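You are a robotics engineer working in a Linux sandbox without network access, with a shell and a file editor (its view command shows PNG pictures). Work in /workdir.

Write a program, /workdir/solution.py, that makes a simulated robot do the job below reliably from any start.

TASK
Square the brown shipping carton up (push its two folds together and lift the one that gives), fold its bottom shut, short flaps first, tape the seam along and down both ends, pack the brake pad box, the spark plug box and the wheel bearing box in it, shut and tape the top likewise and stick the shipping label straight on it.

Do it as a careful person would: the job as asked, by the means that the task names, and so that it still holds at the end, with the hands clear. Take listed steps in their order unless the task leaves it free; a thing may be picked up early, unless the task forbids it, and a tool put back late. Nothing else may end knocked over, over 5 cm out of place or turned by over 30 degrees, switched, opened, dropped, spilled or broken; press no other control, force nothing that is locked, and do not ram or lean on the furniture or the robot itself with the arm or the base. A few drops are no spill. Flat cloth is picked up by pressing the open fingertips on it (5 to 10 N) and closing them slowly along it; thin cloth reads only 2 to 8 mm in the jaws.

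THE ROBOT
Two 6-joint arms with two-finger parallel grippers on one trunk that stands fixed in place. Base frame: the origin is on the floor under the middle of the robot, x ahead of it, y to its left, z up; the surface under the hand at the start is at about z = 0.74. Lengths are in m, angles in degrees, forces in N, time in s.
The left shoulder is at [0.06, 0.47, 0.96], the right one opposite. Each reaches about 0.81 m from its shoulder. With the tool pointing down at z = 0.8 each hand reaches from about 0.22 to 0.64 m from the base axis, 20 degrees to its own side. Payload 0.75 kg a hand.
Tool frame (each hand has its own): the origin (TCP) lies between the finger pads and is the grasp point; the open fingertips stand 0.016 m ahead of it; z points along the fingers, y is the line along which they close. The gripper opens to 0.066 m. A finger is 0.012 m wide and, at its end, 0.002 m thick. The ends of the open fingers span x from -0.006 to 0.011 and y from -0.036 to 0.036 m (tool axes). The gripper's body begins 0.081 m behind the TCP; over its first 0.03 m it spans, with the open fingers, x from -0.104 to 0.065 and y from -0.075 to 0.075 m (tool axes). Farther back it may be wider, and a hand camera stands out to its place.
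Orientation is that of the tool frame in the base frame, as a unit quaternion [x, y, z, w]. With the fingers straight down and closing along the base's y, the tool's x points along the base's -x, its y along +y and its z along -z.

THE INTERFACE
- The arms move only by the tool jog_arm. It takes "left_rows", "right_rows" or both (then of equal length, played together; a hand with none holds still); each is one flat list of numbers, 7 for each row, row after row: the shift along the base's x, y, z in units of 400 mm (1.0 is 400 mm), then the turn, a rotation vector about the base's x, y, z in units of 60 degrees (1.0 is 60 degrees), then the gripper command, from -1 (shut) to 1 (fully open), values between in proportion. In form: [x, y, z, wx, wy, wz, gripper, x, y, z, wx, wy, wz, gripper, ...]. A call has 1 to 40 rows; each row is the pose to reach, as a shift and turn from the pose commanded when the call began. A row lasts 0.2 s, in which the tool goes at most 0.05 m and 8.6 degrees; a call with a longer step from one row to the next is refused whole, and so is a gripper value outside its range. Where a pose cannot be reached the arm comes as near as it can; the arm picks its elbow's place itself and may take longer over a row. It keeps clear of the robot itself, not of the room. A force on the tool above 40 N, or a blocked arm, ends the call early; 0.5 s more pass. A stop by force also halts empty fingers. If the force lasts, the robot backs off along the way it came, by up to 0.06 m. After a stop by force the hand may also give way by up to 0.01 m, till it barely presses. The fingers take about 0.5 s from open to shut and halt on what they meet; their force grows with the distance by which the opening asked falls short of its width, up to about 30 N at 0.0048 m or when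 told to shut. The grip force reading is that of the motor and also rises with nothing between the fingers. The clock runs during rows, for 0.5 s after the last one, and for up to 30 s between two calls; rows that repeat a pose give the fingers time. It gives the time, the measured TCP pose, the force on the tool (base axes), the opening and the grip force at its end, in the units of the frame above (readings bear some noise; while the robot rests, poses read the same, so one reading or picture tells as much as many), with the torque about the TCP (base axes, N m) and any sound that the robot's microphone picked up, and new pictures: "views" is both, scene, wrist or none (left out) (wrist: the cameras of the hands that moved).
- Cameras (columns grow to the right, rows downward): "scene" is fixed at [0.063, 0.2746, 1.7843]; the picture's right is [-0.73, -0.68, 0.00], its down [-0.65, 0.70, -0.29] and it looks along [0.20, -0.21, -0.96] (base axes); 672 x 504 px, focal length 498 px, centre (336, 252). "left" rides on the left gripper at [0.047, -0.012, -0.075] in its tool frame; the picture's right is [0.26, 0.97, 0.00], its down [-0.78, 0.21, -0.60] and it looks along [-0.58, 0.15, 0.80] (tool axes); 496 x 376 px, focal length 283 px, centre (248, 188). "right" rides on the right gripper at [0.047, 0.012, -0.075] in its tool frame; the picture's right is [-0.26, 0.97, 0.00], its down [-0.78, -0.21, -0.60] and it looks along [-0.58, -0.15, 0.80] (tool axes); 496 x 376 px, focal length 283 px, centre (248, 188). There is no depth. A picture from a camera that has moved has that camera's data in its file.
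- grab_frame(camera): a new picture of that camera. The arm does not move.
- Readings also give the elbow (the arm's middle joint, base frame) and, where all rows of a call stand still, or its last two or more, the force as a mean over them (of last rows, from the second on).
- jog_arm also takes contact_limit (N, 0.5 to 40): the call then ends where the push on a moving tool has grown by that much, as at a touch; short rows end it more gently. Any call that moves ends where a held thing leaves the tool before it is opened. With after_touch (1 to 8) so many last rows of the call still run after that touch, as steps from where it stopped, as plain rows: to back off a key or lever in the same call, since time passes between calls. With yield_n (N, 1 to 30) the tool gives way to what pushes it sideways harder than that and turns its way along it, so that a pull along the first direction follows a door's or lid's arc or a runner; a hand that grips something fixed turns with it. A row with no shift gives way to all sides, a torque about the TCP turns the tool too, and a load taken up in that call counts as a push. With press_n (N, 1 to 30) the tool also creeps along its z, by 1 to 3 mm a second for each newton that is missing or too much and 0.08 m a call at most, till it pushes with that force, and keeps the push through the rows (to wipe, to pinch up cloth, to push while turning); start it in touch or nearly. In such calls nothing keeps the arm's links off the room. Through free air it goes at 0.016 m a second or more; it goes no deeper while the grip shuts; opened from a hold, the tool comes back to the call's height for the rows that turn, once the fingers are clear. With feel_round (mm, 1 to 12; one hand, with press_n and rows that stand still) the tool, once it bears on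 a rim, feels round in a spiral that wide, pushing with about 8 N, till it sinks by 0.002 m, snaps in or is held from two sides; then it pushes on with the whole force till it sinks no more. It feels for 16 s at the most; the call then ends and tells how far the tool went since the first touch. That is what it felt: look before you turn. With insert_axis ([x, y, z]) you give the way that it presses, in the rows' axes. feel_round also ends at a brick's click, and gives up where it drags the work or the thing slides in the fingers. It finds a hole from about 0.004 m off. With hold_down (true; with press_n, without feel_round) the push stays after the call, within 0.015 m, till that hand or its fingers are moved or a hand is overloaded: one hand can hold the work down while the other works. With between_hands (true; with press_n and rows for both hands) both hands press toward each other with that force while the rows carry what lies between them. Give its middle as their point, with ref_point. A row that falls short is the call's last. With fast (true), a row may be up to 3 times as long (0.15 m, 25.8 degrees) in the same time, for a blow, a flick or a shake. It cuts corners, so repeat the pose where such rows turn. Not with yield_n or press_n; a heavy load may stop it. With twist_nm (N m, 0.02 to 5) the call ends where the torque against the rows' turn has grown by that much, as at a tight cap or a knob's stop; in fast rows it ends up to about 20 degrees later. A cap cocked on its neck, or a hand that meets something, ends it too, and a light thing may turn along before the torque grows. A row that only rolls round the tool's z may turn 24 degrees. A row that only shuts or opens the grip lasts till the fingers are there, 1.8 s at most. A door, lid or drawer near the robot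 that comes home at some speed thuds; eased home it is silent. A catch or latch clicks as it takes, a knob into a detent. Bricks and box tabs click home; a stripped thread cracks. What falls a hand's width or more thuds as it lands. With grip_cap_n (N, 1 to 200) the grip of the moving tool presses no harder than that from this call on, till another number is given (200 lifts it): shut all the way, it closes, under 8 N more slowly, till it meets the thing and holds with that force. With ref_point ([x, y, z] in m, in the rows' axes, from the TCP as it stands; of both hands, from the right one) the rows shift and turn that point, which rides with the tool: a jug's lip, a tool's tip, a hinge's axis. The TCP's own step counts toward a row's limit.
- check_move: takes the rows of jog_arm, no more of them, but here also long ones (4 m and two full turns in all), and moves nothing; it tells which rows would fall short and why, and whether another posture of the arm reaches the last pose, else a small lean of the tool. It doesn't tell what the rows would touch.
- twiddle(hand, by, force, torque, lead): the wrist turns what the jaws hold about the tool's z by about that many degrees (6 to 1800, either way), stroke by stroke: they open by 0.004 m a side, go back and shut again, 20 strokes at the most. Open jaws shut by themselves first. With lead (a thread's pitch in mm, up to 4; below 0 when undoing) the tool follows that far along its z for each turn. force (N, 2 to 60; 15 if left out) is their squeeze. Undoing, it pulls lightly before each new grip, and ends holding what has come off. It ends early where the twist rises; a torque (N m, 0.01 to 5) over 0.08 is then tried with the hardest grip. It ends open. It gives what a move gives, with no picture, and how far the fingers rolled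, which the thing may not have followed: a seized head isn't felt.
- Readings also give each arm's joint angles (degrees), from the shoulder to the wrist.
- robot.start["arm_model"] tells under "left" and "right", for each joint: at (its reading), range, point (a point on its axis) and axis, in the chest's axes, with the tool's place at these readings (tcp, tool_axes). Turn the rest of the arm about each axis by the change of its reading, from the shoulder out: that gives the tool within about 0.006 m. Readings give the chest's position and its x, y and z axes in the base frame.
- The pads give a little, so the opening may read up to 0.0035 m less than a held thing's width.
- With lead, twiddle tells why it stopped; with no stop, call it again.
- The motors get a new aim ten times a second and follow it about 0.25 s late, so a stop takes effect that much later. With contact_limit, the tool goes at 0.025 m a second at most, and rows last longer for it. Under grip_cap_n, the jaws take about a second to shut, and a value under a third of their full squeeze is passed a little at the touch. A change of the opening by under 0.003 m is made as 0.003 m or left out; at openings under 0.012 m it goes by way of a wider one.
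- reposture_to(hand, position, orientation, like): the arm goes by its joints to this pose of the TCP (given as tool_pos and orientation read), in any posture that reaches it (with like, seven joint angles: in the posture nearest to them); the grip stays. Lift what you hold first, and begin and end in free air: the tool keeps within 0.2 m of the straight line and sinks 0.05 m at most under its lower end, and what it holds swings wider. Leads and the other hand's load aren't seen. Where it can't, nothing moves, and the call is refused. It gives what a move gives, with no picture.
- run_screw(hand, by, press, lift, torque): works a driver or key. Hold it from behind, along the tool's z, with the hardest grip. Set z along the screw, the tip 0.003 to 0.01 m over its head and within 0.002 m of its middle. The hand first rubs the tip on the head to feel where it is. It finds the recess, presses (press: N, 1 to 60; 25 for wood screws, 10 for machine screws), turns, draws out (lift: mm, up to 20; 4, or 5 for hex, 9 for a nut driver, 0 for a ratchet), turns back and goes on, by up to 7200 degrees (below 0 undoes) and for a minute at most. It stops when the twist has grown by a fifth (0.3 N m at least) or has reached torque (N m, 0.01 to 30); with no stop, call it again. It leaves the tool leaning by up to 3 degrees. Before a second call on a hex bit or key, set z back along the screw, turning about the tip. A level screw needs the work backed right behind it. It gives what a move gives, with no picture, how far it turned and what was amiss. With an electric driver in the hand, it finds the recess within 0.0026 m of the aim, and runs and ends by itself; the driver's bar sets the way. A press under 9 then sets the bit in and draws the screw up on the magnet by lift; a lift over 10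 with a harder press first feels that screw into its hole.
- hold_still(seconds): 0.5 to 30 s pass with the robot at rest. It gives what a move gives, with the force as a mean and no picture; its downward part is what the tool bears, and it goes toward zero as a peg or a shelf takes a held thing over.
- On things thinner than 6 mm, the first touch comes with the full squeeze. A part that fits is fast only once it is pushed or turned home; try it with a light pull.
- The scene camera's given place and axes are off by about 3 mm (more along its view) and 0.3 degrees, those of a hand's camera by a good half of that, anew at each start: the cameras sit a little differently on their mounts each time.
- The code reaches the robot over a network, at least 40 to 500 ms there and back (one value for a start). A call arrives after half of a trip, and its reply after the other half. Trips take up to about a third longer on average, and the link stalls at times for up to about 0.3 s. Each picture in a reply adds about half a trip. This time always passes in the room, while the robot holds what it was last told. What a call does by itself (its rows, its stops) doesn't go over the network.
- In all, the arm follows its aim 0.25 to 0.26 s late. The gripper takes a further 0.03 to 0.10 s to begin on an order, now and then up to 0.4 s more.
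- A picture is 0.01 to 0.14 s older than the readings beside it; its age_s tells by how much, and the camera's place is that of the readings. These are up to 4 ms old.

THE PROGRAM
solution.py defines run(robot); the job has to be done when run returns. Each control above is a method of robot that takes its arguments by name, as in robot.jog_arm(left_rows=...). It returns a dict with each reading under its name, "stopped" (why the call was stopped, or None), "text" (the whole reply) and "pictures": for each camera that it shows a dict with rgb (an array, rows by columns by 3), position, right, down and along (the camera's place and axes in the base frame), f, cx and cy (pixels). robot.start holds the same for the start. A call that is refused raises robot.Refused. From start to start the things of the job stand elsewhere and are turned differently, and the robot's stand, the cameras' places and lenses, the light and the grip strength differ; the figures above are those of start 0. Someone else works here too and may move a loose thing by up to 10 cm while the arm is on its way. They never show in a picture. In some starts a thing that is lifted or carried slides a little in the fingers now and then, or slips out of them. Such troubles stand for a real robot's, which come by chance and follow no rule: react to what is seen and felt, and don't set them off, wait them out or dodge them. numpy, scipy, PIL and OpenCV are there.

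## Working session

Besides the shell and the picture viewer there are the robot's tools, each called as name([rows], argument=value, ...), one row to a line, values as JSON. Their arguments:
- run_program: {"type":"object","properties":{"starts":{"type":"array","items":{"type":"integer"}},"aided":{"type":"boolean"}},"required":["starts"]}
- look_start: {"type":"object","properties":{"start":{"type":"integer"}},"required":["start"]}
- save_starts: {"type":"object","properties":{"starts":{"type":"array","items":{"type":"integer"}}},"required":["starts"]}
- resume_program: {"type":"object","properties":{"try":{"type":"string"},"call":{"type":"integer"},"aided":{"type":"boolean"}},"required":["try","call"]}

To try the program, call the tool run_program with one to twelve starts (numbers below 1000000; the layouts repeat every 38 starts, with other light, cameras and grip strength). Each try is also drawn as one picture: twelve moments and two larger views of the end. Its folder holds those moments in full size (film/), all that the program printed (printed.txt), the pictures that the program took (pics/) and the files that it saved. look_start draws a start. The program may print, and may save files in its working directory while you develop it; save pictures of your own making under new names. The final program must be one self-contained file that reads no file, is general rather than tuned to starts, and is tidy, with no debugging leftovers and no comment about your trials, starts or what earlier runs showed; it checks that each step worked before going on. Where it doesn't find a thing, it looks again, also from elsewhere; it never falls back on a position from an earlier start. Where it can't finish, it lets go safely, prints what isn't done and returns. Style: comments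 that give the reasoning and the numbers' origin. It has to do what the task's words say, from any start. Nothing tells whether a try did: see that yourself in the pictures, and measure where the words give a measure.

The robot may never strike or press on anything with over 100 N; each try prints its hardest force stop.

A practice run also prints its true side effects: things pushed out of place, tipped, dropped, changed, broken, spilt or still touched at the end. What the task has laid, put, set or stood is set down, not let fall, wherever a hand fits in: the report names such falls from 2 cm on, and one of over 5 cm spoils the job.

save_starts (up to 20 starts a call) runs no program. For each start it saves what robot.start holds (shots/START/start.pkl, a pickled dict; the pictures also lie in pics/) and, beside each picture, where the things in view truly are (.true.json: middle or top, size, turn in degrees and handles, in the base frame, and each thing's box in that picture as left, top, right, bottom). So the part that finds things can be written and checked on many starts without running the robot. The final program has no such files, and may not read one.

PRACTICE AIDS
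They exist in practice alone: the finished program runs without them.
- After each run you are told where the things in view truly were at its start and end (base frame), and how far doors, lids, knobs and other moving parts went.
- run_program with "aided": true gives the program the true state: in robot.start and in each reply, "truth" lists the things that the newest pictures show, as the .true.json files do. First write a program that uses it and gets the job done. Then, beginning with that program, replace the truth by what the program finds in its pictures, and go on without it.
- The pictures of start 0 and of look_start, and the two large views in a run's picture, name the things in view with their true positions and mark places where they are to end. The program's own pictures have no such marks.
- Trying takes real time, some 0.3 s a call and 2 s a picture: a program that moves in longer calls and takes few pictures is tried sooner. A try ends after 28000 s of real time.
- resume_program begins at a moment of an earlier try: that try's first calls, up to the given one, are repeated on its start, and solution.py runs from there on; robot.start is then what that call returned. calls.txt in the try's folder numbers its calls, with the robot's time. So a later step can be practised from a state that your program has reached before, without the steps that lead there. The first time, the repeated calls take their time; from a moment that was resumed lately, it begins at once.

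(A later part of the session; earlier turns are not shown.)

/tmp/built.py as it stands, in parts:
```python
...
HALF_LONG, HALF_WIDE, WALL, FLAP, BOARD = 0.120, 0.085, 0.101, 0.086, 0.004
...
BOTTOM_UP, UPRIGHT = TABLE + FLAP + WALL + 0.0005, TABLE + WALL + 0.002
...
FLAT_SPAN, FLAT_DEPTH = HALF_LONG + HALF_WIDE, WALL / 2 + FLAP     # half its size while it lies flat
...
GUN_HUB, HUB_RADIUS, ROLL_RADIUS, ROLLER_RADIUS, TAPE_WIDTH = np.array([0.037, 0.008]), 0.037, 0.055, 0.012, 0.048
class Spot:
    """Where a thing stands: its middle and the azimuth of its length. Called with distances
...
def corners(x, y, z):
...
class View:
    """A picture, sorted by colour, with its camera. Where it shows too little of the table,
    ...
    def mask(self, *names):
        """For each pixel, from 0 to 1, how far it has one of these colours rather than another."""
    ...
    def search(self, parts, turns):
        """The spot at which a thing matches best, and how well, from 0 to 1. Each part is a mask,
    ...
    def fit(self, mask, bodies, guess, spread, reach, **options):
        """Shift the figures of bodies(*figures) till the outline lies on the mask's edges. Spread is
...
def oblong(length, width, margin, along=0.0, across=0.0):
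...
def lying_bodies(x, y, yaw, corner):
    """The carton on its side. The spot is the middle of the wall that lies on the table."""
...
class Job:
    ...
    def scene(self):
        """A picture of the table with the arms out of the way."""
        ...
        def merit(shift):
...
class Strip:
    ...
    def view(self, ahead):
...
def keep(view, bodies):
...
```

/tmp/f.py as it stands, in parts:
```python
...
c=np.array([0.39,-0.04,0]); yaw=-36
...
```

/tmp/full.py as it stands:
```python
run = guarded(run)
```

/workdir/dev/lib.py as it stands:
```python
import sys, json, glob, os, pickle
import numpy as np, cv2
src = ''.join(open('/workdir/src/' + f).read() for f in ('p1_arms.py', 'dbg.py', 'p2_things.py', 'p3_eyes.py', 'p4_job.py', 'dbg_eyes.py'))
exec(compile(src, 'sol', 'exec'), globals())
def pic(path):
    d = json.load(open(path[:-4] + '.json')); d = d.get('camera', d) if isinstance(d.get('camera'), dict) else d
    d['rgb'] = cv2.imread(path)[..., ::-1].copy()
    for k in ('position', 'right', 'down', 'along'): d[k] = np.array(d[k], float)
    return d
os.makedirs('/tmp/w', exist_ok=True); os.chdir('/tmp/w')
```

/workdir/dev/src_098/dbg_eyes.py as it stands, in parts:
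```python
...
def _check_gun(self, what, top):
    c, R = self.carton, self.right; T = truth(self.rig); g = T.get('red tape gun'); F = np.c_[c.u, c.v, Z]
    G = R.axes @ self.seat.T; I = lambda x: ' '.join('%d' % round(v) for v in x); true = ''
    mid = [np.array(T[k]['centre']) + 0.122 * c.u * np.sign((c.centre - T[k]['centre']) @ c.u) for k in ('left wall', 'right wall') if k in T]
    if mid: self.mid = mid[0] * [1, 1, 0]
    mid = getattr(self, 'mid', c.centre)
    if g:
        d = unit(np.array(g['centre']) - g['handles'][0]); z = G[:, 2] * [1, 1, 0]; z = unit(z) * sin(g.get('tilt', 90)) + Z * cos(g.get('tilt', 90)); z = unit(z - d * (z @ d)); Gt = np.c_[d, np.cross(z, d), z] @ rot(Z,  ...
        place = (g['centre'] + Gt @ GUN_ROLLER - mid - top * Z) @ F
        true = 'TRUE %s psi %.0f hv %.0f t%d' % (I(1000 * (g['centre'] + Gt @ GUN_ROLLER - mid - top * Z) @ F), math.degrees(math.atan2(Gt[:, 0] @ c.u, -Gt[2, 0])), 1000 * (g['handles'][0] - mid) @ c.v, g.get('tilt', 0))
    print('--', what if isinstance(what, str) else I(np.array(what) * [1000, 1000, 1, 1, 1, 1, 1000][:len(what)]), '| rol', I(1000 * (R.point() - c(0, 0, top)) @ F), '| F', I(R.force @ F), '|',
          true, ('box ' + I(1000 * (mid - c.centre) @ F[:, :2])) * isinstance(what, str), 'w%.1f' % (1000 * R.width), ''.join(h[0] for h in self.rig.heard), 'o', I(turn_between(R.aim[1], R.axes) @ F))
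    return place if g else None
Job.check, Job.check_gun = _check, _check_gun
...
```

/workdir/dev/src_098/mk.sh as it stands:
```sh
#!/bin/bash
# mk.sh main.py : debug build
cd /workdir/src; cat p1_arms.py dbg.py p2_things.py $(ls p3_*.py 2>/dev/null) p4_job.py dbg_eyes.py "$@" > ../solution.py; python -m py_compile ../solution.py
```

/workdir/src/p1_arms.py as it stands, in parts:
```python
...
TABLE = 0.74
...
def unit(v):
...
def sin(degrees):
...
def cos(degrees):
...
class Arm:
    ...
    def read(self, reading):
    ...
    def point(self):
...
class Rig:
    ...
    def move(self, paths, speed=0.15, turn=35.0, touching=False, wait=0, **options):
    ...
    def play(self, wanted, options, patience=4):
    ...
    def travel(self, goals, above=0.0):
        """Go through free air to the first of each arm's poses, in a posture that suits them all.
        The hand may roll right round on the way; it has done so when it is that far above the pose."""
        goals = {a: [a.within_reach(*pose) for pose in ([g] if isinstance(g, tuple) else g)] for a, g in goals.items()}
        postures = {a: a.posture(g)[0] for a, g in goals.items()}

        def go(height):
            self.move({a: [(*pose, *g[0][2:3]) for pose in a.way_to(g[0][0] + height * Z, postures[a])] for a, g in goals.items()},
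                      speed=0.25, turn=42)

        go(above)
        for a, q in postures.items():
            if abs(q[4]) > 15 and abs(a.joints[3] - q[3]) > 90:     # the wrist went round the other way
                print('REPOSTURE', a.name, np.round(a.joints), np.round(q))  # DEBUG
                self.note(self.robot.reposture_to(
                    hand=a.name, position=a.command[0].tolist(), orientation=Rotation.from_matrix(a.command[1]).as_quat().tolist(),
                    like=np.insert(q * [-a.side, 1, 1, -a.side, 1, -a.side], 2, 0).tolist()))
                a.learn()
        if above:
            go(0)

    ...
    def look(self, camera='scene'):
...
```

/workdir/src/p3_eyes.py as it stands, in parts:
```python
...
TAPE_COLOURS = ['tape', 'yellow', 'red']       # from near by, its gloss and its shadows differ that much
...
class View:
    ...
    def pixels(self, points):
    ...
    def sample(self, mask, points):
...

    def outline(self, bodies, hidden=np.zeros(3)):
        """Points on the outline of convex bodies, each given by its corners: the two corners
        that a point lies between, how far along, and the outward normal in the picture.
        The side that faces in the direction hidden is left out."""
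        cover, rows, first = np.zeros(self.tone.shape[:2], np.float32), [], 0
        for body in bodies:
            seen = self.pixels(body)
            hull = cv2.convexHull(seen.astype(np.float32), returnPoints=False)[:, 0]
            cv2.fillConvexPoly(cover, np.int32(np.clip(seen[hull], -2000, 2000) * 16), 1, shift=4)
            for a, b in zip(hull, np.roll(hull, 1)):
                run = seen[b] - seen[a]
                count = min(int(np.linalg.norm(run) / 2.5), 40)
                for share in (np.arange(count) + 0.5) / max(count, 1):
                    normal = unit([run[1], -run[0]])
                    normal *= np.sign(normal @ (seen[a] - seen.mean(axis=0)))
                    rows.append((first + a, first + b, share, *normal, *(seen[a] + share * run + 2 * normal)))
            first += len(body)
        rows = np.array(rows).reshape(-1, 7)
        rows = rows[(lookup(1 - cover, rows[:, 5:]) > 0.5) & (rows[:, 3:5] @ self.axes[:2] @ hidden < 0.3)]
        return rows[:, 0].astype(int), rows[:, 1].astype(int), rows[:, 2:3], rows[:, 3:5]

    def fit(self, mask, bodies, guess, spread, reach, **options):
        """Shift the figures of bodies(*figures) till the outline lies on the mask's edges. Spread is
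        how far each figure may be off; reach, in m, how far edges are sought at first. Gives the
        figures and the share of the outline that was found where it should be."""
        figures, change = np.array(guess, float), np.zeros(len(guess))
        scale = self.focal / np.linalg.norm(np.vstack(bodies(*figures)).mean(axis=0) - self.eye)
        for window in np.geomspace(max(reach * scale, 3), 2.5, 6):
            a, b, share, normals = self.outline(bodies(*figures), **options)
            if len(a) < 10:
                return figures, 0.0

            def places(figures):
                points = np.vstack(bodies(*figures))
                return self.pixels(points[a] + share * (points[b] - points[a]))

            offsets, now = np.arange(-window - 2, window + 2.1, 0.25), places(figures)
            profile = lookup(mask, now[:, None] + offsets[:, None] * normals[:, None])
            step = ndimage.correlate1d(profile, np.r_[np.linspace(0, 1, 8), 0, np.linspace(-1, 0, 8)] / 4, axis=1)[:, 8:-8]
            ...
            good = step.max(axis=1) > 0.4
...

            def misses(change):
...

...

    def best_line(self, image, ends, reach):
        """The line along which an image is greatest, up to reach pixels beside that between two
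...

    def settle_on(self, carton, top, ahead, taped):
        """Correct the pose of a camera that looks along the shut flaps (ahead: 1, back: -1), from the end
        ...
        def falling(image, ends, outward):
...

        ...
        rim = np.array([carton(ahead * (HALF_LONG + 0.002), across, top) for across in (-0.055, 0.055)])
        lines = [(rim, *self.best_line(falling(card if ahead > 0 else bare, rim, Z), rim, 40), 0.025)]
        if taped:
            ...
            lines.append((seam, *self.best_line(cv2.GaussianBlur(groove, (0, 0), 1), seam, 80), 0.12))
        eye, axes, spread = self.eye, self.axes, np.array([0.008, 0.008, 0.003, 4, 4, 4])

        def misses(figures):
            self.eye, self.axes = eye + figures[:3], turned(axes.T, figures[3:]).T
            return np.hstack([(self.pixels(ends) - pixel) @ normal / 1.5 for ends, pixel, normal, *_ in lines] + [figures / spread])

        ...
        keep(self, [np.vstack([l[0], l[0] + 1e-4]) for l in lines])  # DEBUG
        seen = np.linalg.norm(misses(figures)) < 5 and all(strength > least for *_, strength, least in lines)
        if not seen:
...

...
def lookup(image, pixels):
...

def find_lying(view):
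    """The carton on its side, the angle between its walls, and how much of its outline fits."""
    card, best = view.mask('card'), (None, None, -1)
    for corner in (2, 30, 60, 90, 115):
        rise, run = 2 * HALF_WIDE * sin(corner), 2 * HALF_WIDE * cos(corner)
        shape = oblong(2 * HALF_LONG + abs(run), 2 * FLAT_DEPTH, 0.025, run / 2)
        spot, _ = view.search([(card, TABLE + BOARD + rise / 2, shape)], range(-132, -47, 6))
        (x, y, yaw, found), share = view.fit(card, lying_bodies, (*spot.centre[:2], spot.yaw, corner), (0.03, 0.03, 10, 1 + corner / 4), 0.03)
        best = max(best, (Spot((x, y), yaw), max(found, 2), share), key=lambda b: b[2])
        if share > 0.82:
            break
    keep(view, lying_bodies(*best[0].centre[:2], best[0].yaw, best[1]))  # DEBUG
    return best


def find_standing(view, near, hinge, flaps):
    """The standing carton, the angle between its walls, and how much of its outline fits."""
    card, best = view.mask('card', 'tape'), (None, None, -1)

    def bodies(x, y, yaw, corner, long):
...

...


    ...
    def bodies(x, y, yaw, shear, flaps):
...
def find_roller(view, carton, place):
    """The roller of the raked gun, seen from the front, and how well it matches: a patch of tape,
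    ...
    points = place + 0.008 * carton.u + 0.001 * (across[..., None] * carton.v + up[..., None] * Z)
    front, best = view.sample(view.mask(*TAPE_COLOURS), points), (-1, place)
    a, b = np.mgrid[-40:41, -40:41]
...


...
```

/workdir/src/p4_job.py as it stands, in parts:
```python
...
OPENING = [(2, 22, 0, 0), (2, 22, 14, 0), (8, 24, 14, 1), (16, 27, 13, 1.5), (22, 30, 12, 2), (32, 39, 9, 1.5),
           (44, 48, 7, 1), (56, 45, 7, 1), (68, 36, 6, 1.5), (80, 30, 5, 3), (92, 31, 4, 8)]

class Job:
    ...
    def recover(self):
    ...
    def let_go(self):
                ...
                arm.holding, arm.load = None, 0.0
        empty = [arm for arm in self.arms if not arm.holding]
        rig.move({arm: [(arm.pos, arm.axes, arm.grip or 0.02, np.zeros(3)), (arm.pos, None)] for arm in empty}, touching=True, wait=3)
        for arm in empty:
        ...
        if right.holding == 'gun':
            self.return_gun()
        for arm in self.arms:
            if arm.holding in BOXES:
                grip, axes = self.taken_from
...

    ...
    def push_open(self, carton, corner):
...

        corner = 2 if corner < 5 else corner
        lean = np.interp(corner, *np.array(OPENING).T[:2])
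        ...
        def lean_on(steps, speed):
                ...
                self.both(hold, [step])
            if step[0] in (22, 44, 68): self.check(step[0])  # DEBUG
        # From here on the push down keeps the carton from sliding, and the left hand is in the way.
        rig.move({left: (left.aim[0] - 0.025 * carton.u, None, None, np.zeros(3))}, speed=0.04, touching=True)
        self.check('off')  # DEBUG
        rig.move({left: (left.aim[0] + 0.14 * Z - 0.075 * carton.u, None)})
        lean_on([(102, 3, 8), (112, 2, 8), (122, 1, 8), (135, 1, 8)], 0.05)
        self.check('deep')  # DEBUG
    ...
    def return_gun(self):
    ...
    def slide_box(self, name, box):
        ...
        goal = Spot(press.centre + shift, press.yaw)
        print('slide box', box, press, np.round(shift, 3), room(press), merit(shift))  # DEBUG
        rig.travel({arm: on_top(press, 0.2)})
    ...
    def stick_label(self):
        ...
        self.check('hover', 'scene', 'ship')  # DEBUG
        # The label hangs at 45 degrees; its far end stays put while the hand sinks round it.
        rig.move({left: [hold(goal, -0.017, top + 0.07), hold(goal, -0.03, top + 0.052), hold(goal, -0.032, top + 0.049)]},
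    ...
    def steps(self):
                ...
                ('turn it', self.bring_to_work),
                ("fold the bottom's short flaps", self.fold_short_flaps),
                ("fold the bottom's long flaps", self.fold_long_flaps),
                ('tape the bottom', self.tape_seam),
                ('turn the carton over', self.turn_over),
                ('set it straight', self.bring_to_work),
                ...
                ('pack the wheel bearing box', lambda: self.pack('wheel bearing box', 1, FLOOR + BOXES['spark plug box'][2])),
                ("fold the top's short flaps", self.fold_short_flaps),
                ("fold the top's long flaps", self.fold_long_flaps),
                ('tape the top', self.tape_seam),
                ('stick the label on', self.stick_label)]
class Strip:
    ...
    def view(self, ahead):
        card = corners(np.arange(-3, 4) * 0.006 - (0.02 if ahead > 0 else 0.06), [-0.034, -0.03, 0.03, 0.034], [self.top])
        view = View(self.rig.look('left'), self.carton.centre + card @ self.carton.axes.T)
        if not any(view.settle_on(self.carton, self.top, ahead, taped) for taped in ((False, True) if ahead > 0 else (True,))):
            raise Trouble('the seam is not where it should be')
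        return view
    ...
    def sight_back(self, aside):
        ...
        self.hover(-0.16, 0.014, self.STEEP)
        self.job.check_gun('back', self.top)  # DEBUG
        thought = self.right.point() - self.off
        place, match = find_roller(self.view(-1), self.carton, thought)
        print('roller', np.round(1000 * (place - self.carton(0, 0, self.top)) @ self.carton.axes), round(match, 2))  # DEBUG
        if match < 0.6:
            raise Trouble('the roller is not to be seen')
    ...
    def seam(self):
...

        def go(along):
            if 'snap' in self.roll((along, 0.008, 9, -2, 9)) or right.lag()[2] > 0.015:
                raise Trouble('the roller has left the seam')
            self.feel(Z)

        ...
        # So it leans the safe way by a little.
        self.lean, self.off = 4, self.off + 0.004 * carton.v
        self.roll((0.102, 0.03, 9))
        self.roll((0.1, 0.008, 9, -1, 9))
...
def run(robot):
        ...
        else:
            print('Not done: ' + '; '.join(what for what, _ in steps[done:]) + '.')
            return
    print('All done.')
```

View /tmp/m.png

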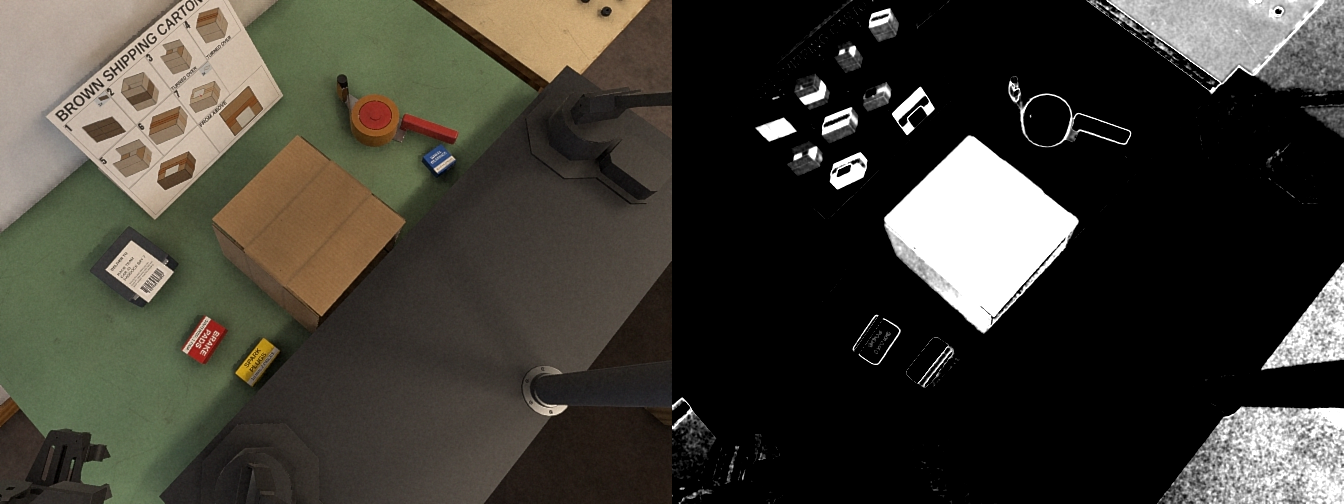

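```bash
cd /workdir && cat > /tmp/t1.py <<'EOF'
exec(open('/workdir/dev/lib.py').read())
v = View(pic('/workdir/runs/099_start0/pics/156_scene.png'))
card = v.mask('card')
keep(v, lying_bodies(0.317, 0.095, -88, 84))
f, s = v.fit(card, lying_bodies, (0.317, 0.095, -88, 84), (0.03, 0.03, 10, 23), 0.03); print(f, s)
keep(v, lying_bodies(*f))
for corner in (2, 30, 60, 90, 115):
    rise, run = 2 * HALF_WIDE * sin(corner), 2 * HALF_WIDE * cos(corner)
    shape = oblong(2 * HALF_LONG + abs(run), 2 * FLAT_DEPTH, 0.025, run / 2)
    spot, _ = v.search([(card, TABLE + BOARD + rise / 2, shape)], range(-132, -47, 6))
    print(corner, spot, v.fit(card, lying_bodies, (*spot.centre[:2], spot.yaw, corner), (0.03, 0.03, 10, 1 + corner / 4), 0.03))
EOF
python /tmp/t1.py; python dev/mont.py -c 2 /tmp/w/fit0[12].jpg
```

```text
[  0.3209   0.0908 -88.3302  85.5038] 0.6595744680851063
2 (0.3950,0.1200,-120.0) (array([   0.3637,    0.1161, -109.232 ,   37.7287]), np.float64(0.2361111111111111))
30 (0.3200,0.1200,-90.0) (array([  0.3274,   0.0912, -89.1778,  66.148 ]), np.float64(0.5882352941176471))
60 (0.3200,0.1100,-90.0) (array([  0.3275,   0.0913, -89.1673,  66.2465]), np.float64(0.5812807881773399))
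90 (0.3600,0.0350,-90.0) (array([  0.3276,   0.0913, -89.1797,  65.719 ]), np.float64(0.5931372549019608))
115 (0.3200,0.0300,-90.0) (array([  0.3333,   0.0104, -88.63  , 122.1827]), np.float64(0.5957446808510638))
(992, 376)
```

View /tmp/m.png

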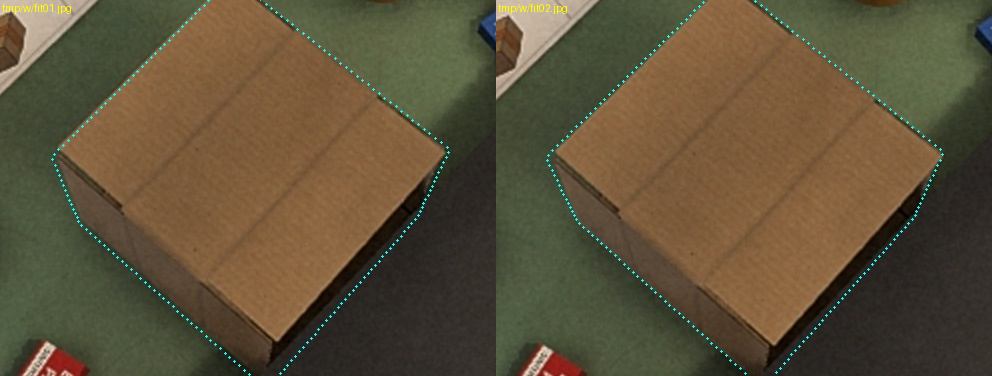

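```bash
cd /workdir && python - <<'EOF'
import re
p='src/p3_eyes.py'; s=open(p).read()
s=s.replace('''    def outline(self, bodies, hidden=np.zeros(3)):
        """Points on the outline of convex bodies, each given by its corners: the two corners
        that a point lies between, how far along, and the outward normal in the picture.
        The side that faces in the direction hidden is left out."""
        cover, rows, first = np.zeros(self.tone.shape[:2], np.float32), [], 0
        for body in bodies:
            seen = self.pixels(body)
            hull = cv2.convexHull(seen.astype(np.float32), returnPoints=False)[:, 0]
            cv2.fillConvexPoly(cover, np.int32(np.clip(seen[hull], -2000, 2000) * 16), 1, shift=4)
''','''    def cover(self, bodies):
        """The pixels that convex bodies cover. Each body is given by its corners."""
        cover = np.zeros(self.tone.shape[:2], np.float32)
        for body in bodies:
            cv2.fillConvexPoly(cover, cv2.convexHull(np.int32(np.clip(self.pixels(body), -2000, 2000) * 16)), 1, shift=4)
        return cover

    def overlay(self, mask, bodies, guess, spread):
        """Shift the figures of bodies(*figures) till these cover as much of the mask, and as little
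        else, as they can. This finds a large thing from far off. Gives the figures and their merit."""
        gain, count = mask - 0.5, len(guess)
        found = optimize.minimize(lambda change: -np.vdot(self.cover(bodies(*(guess + change * spread))), gain), np.zeros(count),
                                  method='Nelder-Mead', options={'initial_simplex': np.eye(count + 1, count, -1), 'xatol': 0.05, 'fatol': 20})
        return guess + found.x * spread, -found.fun

    def outline(self, bodies):
        """Points on the outline of convex bodies: the two corners that a point lies between,
        how far along, and the outward normal in the picture."""
        rows, first = [], 0
        for body in bodies:
            seen = self.pixels(body)
            hull = cv2.convexHull(seen.astype(np.float32), returnPoints=False)[:, 0]
''')
s=s.replace("rows = rows[(lookup(1 - cover, rows[:, 5:]) > 0.5) & (rows[:, 3:5] @ self.axes[:2] @ hidden < 0.3)]","rows = rows[lookup(1 - self.cover(bodies), rows[:, 5:]) > 0.5]")
s=s.replace("def fit(self, mask, bodies, guess, spread, reach, **options):","def fit(self, mask, bodies, guess, spread, reach):").replace("self.outline(bodies(*figures), **options)","self.outline(bodies(*figures))")
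a=s.index("def find_lying(view):"); b=s.index("def find_standing(")
s=s[:a]+'''def find_lying(view):
    """The carton on its side, the angle between its walls, and how much of its outline fits.
    Leaning right over, it would look as it does when flat, so the angle is bounded."""
    card, fits = view.mask('card'), []
    for corner in (10, 50, 90):
        rise, run = 2 * HALF_WIDE * sin(corner), 2 * HALF_WIDE * cos(corner)
        shape = oblong(2 * HALF_LONG + run, 2 * FLAT_DEPTH, 0.025, run / 2)
        spot, _ = view.search([(card, TABLE + BOARD + rise / 2, shape)], range(-132, -47, 12))
        fits.append(view.overlay(card, lambda x, y, yaw, corner: lying_bodies(x, y, yaw, np.clip(corner, 2, 125)),
                                 (*spot.centre[:2], spot.yaw, corner), (0.03, 0.03, 8, 15)))
    x, y, yaw, corner = max(fits, key=lambda fit: fit[1])[0]
    corner = np.clip(corner, 2, 125)
    (x, y, yaw, corner), share = view.fit(card, lying_bodies, (x, y, yaw, corner), (0.01, 0.01, 4, 1 + corner / 15), 0.012)
    keep(view, lying_bodies(x, y, yaw, corner))  # DEBUG
    return Spot((x, y), yaw), max(corner, 2), share


'''+s[b:]
open(p,'w').write(s)
EOF
grep -n "hidden" src/*.py; ls shots | head -50 | tr '\n' ' '; ls shots/0 shots/0/pics; cat > /tmp/t1.py <<'EOF'
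exec(open('/workdir/dev/lib.py').read())
import time
for f in ['099_start0/pics/%s' % n for n in ('004','022','119','156')] + ['099_start2/pics/' + os.path.basename(f)[:3] for f in sorted(glob.glob('/workdir/runs/099_start2/pics/*scene.png'))[-3:]] + ['099_start1/pics/061', '099_start1/pics/060']:
    p = '/workdir/runs/%s_scene.png' % f
    if os.path.exists(p):
        t = time.time(); print(f, find_lying(View(pic(p))), round(time.time() - t, 1))
EOF
python /tmp/t1.py
```

```text
0 1 10 11 12 13 14 15 16 17 18 19 2 20 21 22 23 24 25 26 27 28 29 3 30 31 32 33 34 35 36 37 4 5 6 7 8 9 shots/0:
pics
start.pkl

shots/0/pics:
000_left.json
000_left.png
000_left.true.json
000_right.json
000_right.png
000_right.true.json
000_scene.json
000_scene.png
000_scene.true.json
099_start0/pics/004 ((0.3015,0.1036,-59.2), np.float64(5.183243232703944), np.float64(0.7647058823529411)) 0.5
099_start0/pics/022 ((0.3283,0.1138,-88.9), np.float64(5.747384675893485), np.float64(0.8190045248868778)) 0.4
099_start0/pics/119 ((0.3238,0.1622,-88.5), np.float64(21.29180259018844), np.float64(0.6322869955156951)) 0.4
099_start0/pics/156 ((0.3209,0.0909,-88.3), np.float64(85.47429668176143), np.float64(0.6595744680851063)) 0.4
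099_start2/pics/117 ((0.3683,0.0854,-88.2), np.float64(11.348556220104708), np.float64(0.8)) 0.4
099_start2/pics/118 ((0.3682,0.0854,-88.2), np.float64(11.381893990877012), np.float64(0.7727272727272727)) 0.4
099_start2/pics/119 ((0.3680,0.0855,-88.1), np.float64(11.577537928266224), np.float64(0.7909090909090909)) 0.4
099_start1/pics/061 ((0.3665,-0.0083,-84.9), np.float64(85.8897197820672), np.float64(0.9130434782608695)) 0.4
```

```bash
cd /workdir && ls runs/099_start1/pics/*left.png | xargs -n1 basename | tr '\n' ' '; grep "^seam" runs/099_start1/printed.txt; python dev/mont.py -c 3 -s 0.9 $(ls runs/099_start1/pics/*left.png | tail -5 | head -3)
```

```text
000_left.png 183_left.png 187_left.png 232_left.png 277_left.png 330_left.png 380_left.png seam [ 7. 18. -0.] [ 1.  -0.1 -0.8] [0.23 0.49] 2.4
seam [ 7. 18. -0.] [ 1.  -0.1 -0.8] [0.23 0.49] 2.4
seam [10. -1.  1.] [ 2.5  4.9 -3.6] [0.1  0.02 0.05] 2.6
seam [-1. -4.  0.] [  0.2   0.5 -13.9] [0.2  0.04] 3.6
seam [-75.  27.  18.] [ 6.9 -2.2 -0.2] [0.2  0.04 0.07] 17.4
seam [-0. -3.  1.] [  0.3   0.6 -14.1] [0.2  0.05] 3.6
seam [-72.  24.  20.] [ 7.6 -2.  -0.1] [0.2  0.04 0.06] 17.5
seam [-1. -4.  0.] [  0.3   0.5 -13.7] [0.2  0.04] 3.5
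seam [-72.  27.  19.] [ 6.9 -2.  -0.1] [0.2  0.04 0.05] 17.2
(1338, 338)
```

View /tmp/m.png

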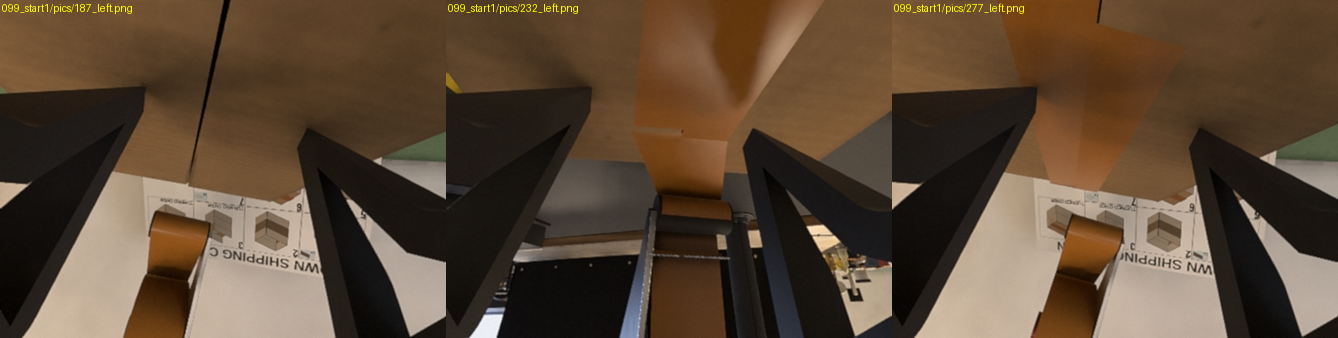

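```bash
cd /workdir && grep -n "^REMARK\|^CLIP\|REPOST\|SEE gun\|^close" runs/099_start1/printed.txt | cut -c1-330 | sed -n 1,16p; grep -o "'red t'[^)]*" runs/099_start1/printed.txt; cat > /tmp/t1.py <<'EOF'
exec(open('/workdir/dev/lib.py').read())
d = pic('/workdir/runs/099_start1/pics/232_left.png'); l = np.log(cv2.GaussianBlur(d['rgb'].astype('f4'), (0, 0), 1) + 4)
for nm, (x, y) in dict(card=(120, 60), tape=(240, 60), gloss=(335, 90), span=(265, 190), roller=(275, 232), rubber=(275, 250), roll=(270, 300), roll2=(270, 350)).items():
    print(nm, d['rgb'][y, x], np.round([l[y, x, 0] - l[y, x, 1], l[y, x, 2] - l[y, x, 1], l[y, x, 1]], 2))
EOF
python /tmp/t1.py
```

```text
2:SEE gun (0.3856,-0.3766,11.4) 0.97 err 4 4 1 
63:SEE gun (0.3855,-0.3766,11.5) 0.96 err 3 4 1 
64:close [-2. -2.  2.] [-0.3 -3.7  0.5] 0.81
68:close [  3.  10. -27.] [0.  5.1 0. ] 0.64
71:close [-4. -2. -3.] [0.  2.3 0. ] 0.76
94:REMARK 578.1 ["right hand out of reach, approached as far as the arm can: row 11 (row 11: the arm can't take that pose from this posture; short by 0.006 m and 4.0 degrees)"]
96:SEE gun (0.4133,-0.3764,15.8) 0.93 err 3 5 2 
97:close [-12.  -8.  -4.] [-1.4 -1.3  0.4] 0.82
105:REMARK 676.2 ["right hand out of reach, approached as far as the arm can: row 39 (row 39: the arm can't take that pose from this posture; short by 0.003 m and 2.0 degrees)"]
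106:REMARK 677.4 ["right hand out of reach, approached as far as the arm can: row 1 (row 1: the arm can't take that pose from this posture; short by 0.01 m and 5.0 degrees)"]
107:REMARK 678.5 ["right hand out of reach, approached as far as the arm can: row 1 (row 1: the arm can't take that pose from this posture; short by 0.009 m and 4.0 degrees)"]
108:REMARK 679.7 ["right hand out of reach, approached as far as the arm can: row 1 (row 1: the arm can't take that pose from this posture; short by 0.008 m and 4.0 degrees)"]
109:REMARK 680.9 ["right hand out of reach, approached as far as the arm can: row 1 (row 1: the arm can't take that pose from this posture; short by 0.008 m and 4.0 degrees)"]
111:REMARK 709.2 ["right hand out of reach, approached as far as the arm can: row 10 (row 10: the arm can't take that pose from this posture; short by 0.005 m and 3.0 degrees)"]
113:SEE gun (0.4107,-0.3737,14.6) 0.93 err 4 4 2 
114:close [-13.  -6.  -4.] [-1.9 -1.9  0.5] 0.83
'red t', [0.246, 0.053, 1.173], -21.0, 91
'red t', [0.484, -0.045, 1.175], -3.0, 96
'red t', [0.493, -0.05, 1.169], -4.0, 96
'red t', [0.495, -0.066, 1.164], -13.0, 93
card [76 56 35] [ 0.3  -0.44  4.08]
tape [122  82  54] [ 0.38 -0.41  4.46]
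gloss [99 58 20] [ 0.51 -0.95  4.13]
span [114  67  25] [ 0.51 -0.88  4.27]
roller [77 44 16] [ 0.54 -0.9   3.84]
rubber [30 27 21] [ 0.11 -0.2   3.43]
roll [71 46 27] [ 0.4 -0.5  3.9]
roll2 [84 52 28] [ 0.46 -0.59  4.02]
```

```bash
cd /workdir && python - <<'EOF'
p='src/p3_eyes.py'; s=open(p).read()
a=s.index("    def best_line(self"); b=s.index("    def settle_on(")
s=s[:a]+'''    def best_lines(self, images, lines, reach, play=0):
        """The lines along which these images are greatest, up to reach pixels beside those between
        pairs of points. They shift together, give or take play. Gives for each its pair of points,
        a pixel on it, its normal, and the image's mean there."""
        seen, offsets = self.pixels(np.array(lines)), np.arange(-reach, reach + 1.0)[:, None]
        sideways = offsets * unit((seen[:, 1] - seen[:, 0]).sum(axis=0)[::-1] * [1, -1])
        scores = [np.mean([lookup(image, (start + sideways)[:, None] * (1 - f) + (end + sideways) * f) for f in np.linspace(0, 1, 50)], axis=0)
                  for image, (start, end) in zip(images, seen)]
        together = sum(ndimage.maximum_filter(score, 2 * play + 1) for score in scores)
        near = ndimage.maximum_filter(together == together.max(), 2 * play + 1)
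        found = []
        for ends, (start, end), score in zip(lines, seen, scores):
            i, j = np.unravel_index(np.where(near, score, -1).argmax(), score.shape)
            found.append((ends, start + sideways[i], unit((end + sideways[j] - start - sideways[i])[::-1] * [1, -1]), score[i, j]))
        return found

'''+s[b:]
a=s.index("        lines = [(rim, *self.best_line"); b=s.index("        eye, axes, spread = self.eye")
s=s[:a]+'''        lines = self.best_lines([falling(card if ahead > 0 else bare, rim, Z)], [rim], 40)
        if taped:
            orange, inside = np.clip(self.tone[..., 0] - self.tone[..., 1], 0.4, 1), cv2.erode(cv2.blur(card, (5, 5)), np.ones((9, 9)))
            edges = [np.array([carton(along, side * TAPE_WIDTH / 2, top) for along in ((-0.03, 0.07) if ahead > 0 else (-0.05, -0.105))])
                     for side in (-1, 1)]
            lines += self.best_lines([falling(orange, edge, side * carton.v) * inside for edge, side in zip(edges, (-1, 1))], edges, 80, 12)
        else:
            seam = np.array([carton(along, 0, top) for along in (-0.05, 0.05)])
            groove = np.minimum(cv2.morphologyEx(light, cv2.MORPH_BLACKHAT, np.ones((13, 13))), 0.6) * cv2.blur(card, (21, 21))
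            lines += self.best_lines([cv2.GaussianBlur(groove, (0, 0), 1)], [seam], 80)
'''+s[b:]
s=s.replace("all(strength > least for *_, strength, least in lines)","all(line[3] > least for line, least in zip(lines, (0.025, 0.012, 0.012) if taped else (0.025, 0.12)))")
s=s.replace("for ends, pixel, normal, *_ in lines]","for ends, pixel, normal, _ in lines]")
s=s.replace("front, best = view.sample(view.mask(*TAPE_COLOURS), points)","front, best = view.sample(view.mask('card', *TAPE_COLOURS), points)")
open(p,'w').write(s)
EOF
cat > /tmp/t1.py <<'EOF'
exec(open('/workdir/dev/lib.py').read())
def go(f, carton, top, ahead, taped):
    card = corners(np.arange(-3, 4) * 0.006 - (0.02 if ahead > 0 else 0.06), [-0.034, -0.03, 0.03, 0.034], [top])
    v = View(pic('/workdir/runs/' + f + '_left.png'), carton.centre + card @ carton.axes.T)
    print(f, v.settle_on(carton, top, ahead, taped))
    if ahead < 0:
        p, m = find_roller(v, carton, carton(-0.16, 0, top + 0.014)); print('  roller', np.round(1000 * (p - carton(0, 0, top)) @ carton.axes), m)
    cv2.imwrite('t%s.png' % f[-3:], np.clip((v.tone[..., 0] - v.tone[..., 1] - 0.3) * 300, 0, 255))
top = BOTTOM_UP + BOARD
go('099_start1/pics/187', Spot((.3654,.0081),-23.5), top, 1, False)
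go('099_start1/pics/232', Spot((.3654,.0081),-23.5), top, -1, True)
go('099_start1/pics/277', Spot((.3717,.0046),-23.5), top, 1, True)
go('099_start1/pics/380', Spot((.3806,-.0125),-23.8), top, 1, True)
EOF
python /tmp/t1.py; python dev/mont.py -c 3 -s 0.85 /tmp/w/fit0[234].jpg /tmp/w/t{232,277,380}.png
```

```text
seam [ 7. 18. -0.] [ 1.  -0.1 -0.8] [0.23 0.49] 2.4
099_start1/pics/187 True
seam [ 8. -0.  2.] [ 2.3  4.5 -3.4] [0.1  0.02 0.04] 2.2
099_start1/pics/232 True
  roller [-160.  -23.   19.] 0.8089224
seam [ 5. 19.  2.] [ 2.9 -0.1 -1. ] [0.2  0.02 0.07] 2.8
099_start1/pics/277 True
seam [ 6. 19.  3.] [ 3.1  0.1 -0.4] [0.2  0.02 0.06] 2.9
099_start1/pics/380 True
(1263, 638)[ WARN:0@0.511] global loadsave.cpp:1063 imwrite_ Unsupported depth image for selected encoder is fallbacked to CV_8U.
```

View /tmp/m.png

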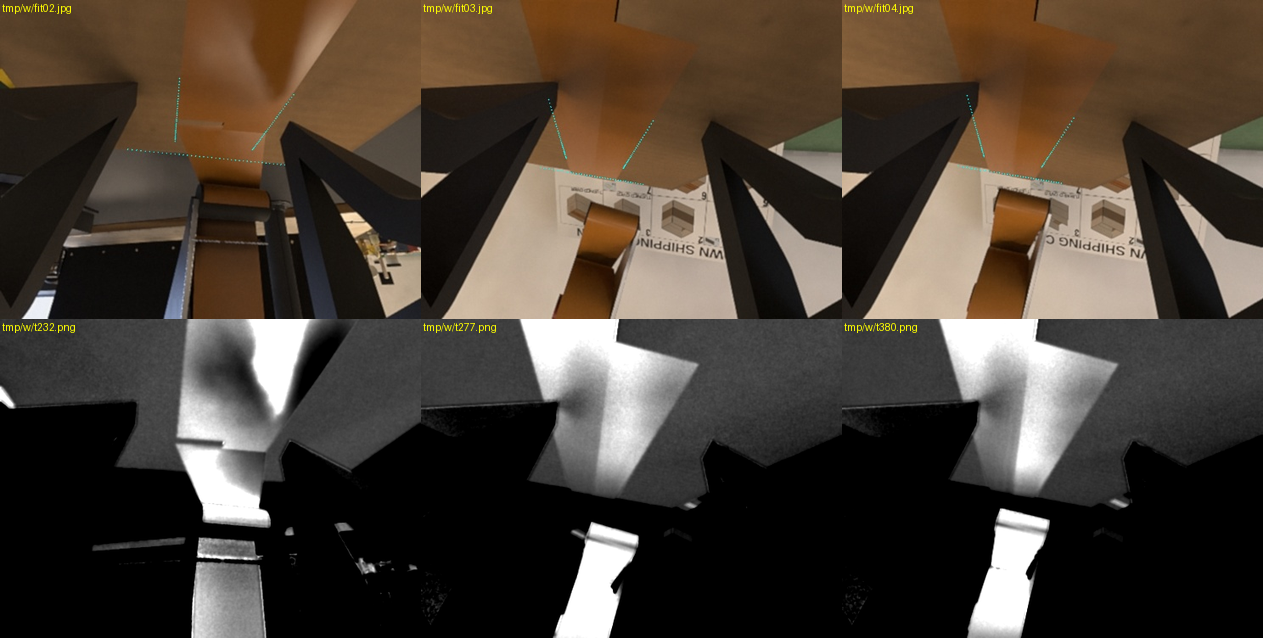

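```bash
cd /workdir && python - <<'EOF'
p='src/p4_job.py'; s=open(p).read()
def rep(a,b,n=1):
    global s
    assert s.count(a)>=1, a
    s=s.replace(a,b) if n==0 else s.replace(a,b,n)
rep("(80, 30, 5, 3), (92, 31, 4, 8)]","(80, 30, 5, 3), (90, 30, 4, 6), (100, 39, 3, 8)]")
rep("corner = 2 if corner < 5 else corner","corner = 2 if corner < 15 else corner       # seen from above, the first degrees hardly show")
rep("rig.move({left: (left.aim[0] - 0.025 * carton.u, None, None, np.zeros(3))}, speed=0.04, touching=True)",
    "rig.move({left: (left.aim[0] - 0.025 * carton.u + 0.008 * Z, None, None, np.zeros(3))}, speed=0.04, touching=True)")
rep("lean_on([(102, 3, 8), (112, 2, 8),","lean_on([(112, 2, 8),")
rep("if step[0] in (22, 44, 68): self.check(step[0])","if step[0] in (68, 100): self.check(step[0])")
rep('''        def go(along):
            if 'snap' in''','''        def go(along):
            self.off += 0.07 * (0.1 - along - self.run) * carton.v
            self.run = 0.1 - along
            if 'snap' in''')
rep("        self.lean, self.off = 4, self.off + 0.004 * carton.v\n","        self.lean, self.off, self.run = 4, self.off + 0.004 * carton.v, 0\n")
rep('''        self.job.check_gun('back', self.top)  # DEBUG
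        thought = self.right.point() - self.off
        place, match = find_roller(self.view(-1), self.carton, thought)
        print('roller', np.round(1000 * (place - self.carton(0, 0, self.top)) @ self.carton.axes), round(match, 2))  # DEBUG
''','''        true = self.job.check_gun('back', self.top)  # DEBUG
        thought = self.right.point() - self.off
        place, match = find_roller(self.view(-1), self.carton, thought)
        print('roller', np.round(1000 * (place - self.carton(0, 0, self.top)) @ self.carton.axes), round(match, 2))  # DEBUG
        DATA[-1].update(true=true, thought=thought)  # DEBUG
        if true is not None and (match < 0.6 or abs((place - self.carton.centre) @ self.carton.v - true[1]) > 0.009):  # DEBUG
            print('CHEAT'); place, match = self.carton(-0.16, true[1], self.top + true[2]), 1  # DEBUG
''')
rep('''        view = View(self.rig.look('left'), self.carton.centre + card @ self.carton.axes.T)
''','''        view = View(self.rig.look('left'), self.carton.centre + card @ self.carton.axes.T)
        DATA.append(dict(picture=self.rig.last['pictures']['left'], carton=(*self.carton.centre[:2], self.carton.yaw), top=self.top, ahead=ahead))  # DEBUG
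''')
rep('''        self.return_gun()
        self.check('returned', 'scene', 'gun')  # DEBUG
''','''        self.recover()
        self.check('returned', 'scene', 'gun')  # DEBUG
''')
rep('''        empty = [arm for arm in self.arms if not arm.holding]
''','''        empty = [arm for arm in self.arms if not arm.holding and arm.pos[2] < 1.04]
''')
open(p,'w').write(s)
p='src/dbg_eyes.py'; s=open(p).read()
rep("    return place if g else None","    DATA.append(dict(what=what, q=R.joints.copy(), read=(R.pos, R.axes), gun=g, push=R.push.copy(), seat=self.seat, yaw=c.yaw, w=R.width))\n    return place if g else None")
open(p,'w').write(s)
EOF
cat > dev/s.py <<'EOF'
#!/usr/bin/env python3
"""s.py RUN [starts...] : one compact block a start"""
import sys, glob, re
run = sys.argv[1]; starts = sys.argv[2:] or sorted((d.split('start')[1] for d in glob.glob(f'/workdir/runs/{run}_start*')), key=int)
AB = {'square': 'SQ', 'stand': 'UP', 'turn it': 'TURN', "bottom's short": 'bS', "bottom's long": 'bL', 'tape the bottom': 'bT', 'turn the carton': 'FLIP', 'set it': 'SET', 'brake': 'P1', 'spark': 'P2', 'wheel': 'P3', "top's short": 'tS', "top's long": 'tL', 'tape the top': 'tT', 'stick': 'LAB'}
for st in starts:
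    out = f'## {st}:'; last = ''
    for l in open(f'/workdir/runs/{run}_start{st}/printed.txt'):
        l = l.rstrip()
        if l.startswith('====='):
            k = next((v for a, v in AB.items() if a in l), '?'); out += ('\n ' if k in ('bT', 'FLIP', 'tS', 'tT', 'LAB') else ' ') + k
        elif l.startswith('Trying'): out += ' [!' + l.split(': ', 1)[1][:60] + ']'
        elif l.startswith(('Not done', 'All done', 'The label')): out += '\n ' + l[:40]
        elif l.startswith('REMARK'): out += ' R(' + re.sub(r'[^a-z0-9 ]', '', l.split('[', 1)[1])[:18] + ')' if 'R(' not in out[-24:] else '+'
        elif l.startswith(('CHEAT', 'REPOSTURE', 'slide box')): out += ' ' + l[:9]
        elif l.startswith('goal'): out += ' slide'
        elif l.startswith('bared') and int(l.split()[1]) > 8: out += ' ' + l
        elif l.startswith('laid'): out += ' laid%.0f' % (1000 * float(l.split()[1]))
        elif l.startswith('label '): out += ' ' + re.sub(r'\.?\s+', ' ', l)
        elif l.startswith('roller'): out += ' rol' + re.sub(r'\.?\s+', ' ', l[6:]).replace('.]', ']')
        elif l.startswith('SEE') and float(re.search(r'\) (\S+)', l).group(1)) < 0.6: out += ' see:' + l.split()[1] + re.search(r'\) 0?(\S+)', l).group(1)
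        elif l.startswith('-- ') and 'TRUE' in l:
            w = l[3:].split(' |')[0]; t = re.search(r'TRUE (\S+) (\S+) (\S+)', l).groups(); h = re.search(r' w(\S+) (\w*)', l)
            heard = h.group(2) if h.group(2) != 'o' else ''; n = w.split()
            if w in ('sight', 'back'): out += f' {w}({t[0]} {t[1]} {t[2]})'
            elif len(n) == 5 and n[2] == '9':
                if n[0] in ('100', '0', '-85') or 's' in heard: out += f' v{t[1]}' + heard
                elif heard: out += heard
            elif len(n) == 4 and n[2] == '0': out += f' far{n[3]}({t[1]},{t[2]}){heard}'
            elif len(n) == 4 and n[0] == '-136': out += f' n{n[3]}({t[1]},{t[2]},{float(h.group(1)):.1f}){heard}' if n[2] == '63' else f' k{n[2]}{heard}'
            elif 's' in heard: out += ' SNAP'
        elif l.startswith('-- '): last = l.split()[1]
        elif l.startswith('  t ') and last in ('68', '100', 'off', 'back'): out += ' ' + l.split()[3]; last = ''
        elif l.startswith('  t ') and last in ('short', 'long'): out += '(' + ' '.join(v for v in re.findall(r": (\d+)", l) if int(v) > 30) + ')'; last = ''
        elif l.startswith(('Traceback', '  File')) or 'Error' in l: out += '\n' + l[:150]
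    print(out)
EOF
chmod +x dev/s.py; src/mk.sh /tmp/full.py; dev/s.py 099 1
```

```text
## 1: SQ slide 55.5 84.3 85.1 UP TURN bS(96 92) bL(53 53 95 92)
 bT sight(123 25 33) sight(115 3 39) far-3(2,-50) far-5(3,-49)r v3rrr v-8rrr v-15 back(-150 -22 19) rol [-159 -3 -28] 0.48 [!the roller is not to be seen.] R(right hand out of ) sight(120 29 38) [!the seam is not where it should be.] R(right hand out of )++++ [!right hand out of reach, approached as far as the arm can: r] R(right hand out of ) sight(119 28 36) [!the seam is not where it should be.] R(right hand out of ) sight(114 16 26) [!the seam is not where it should be.] R(right hand out of )+
 Not done: tape the bottom; turn the cart
```

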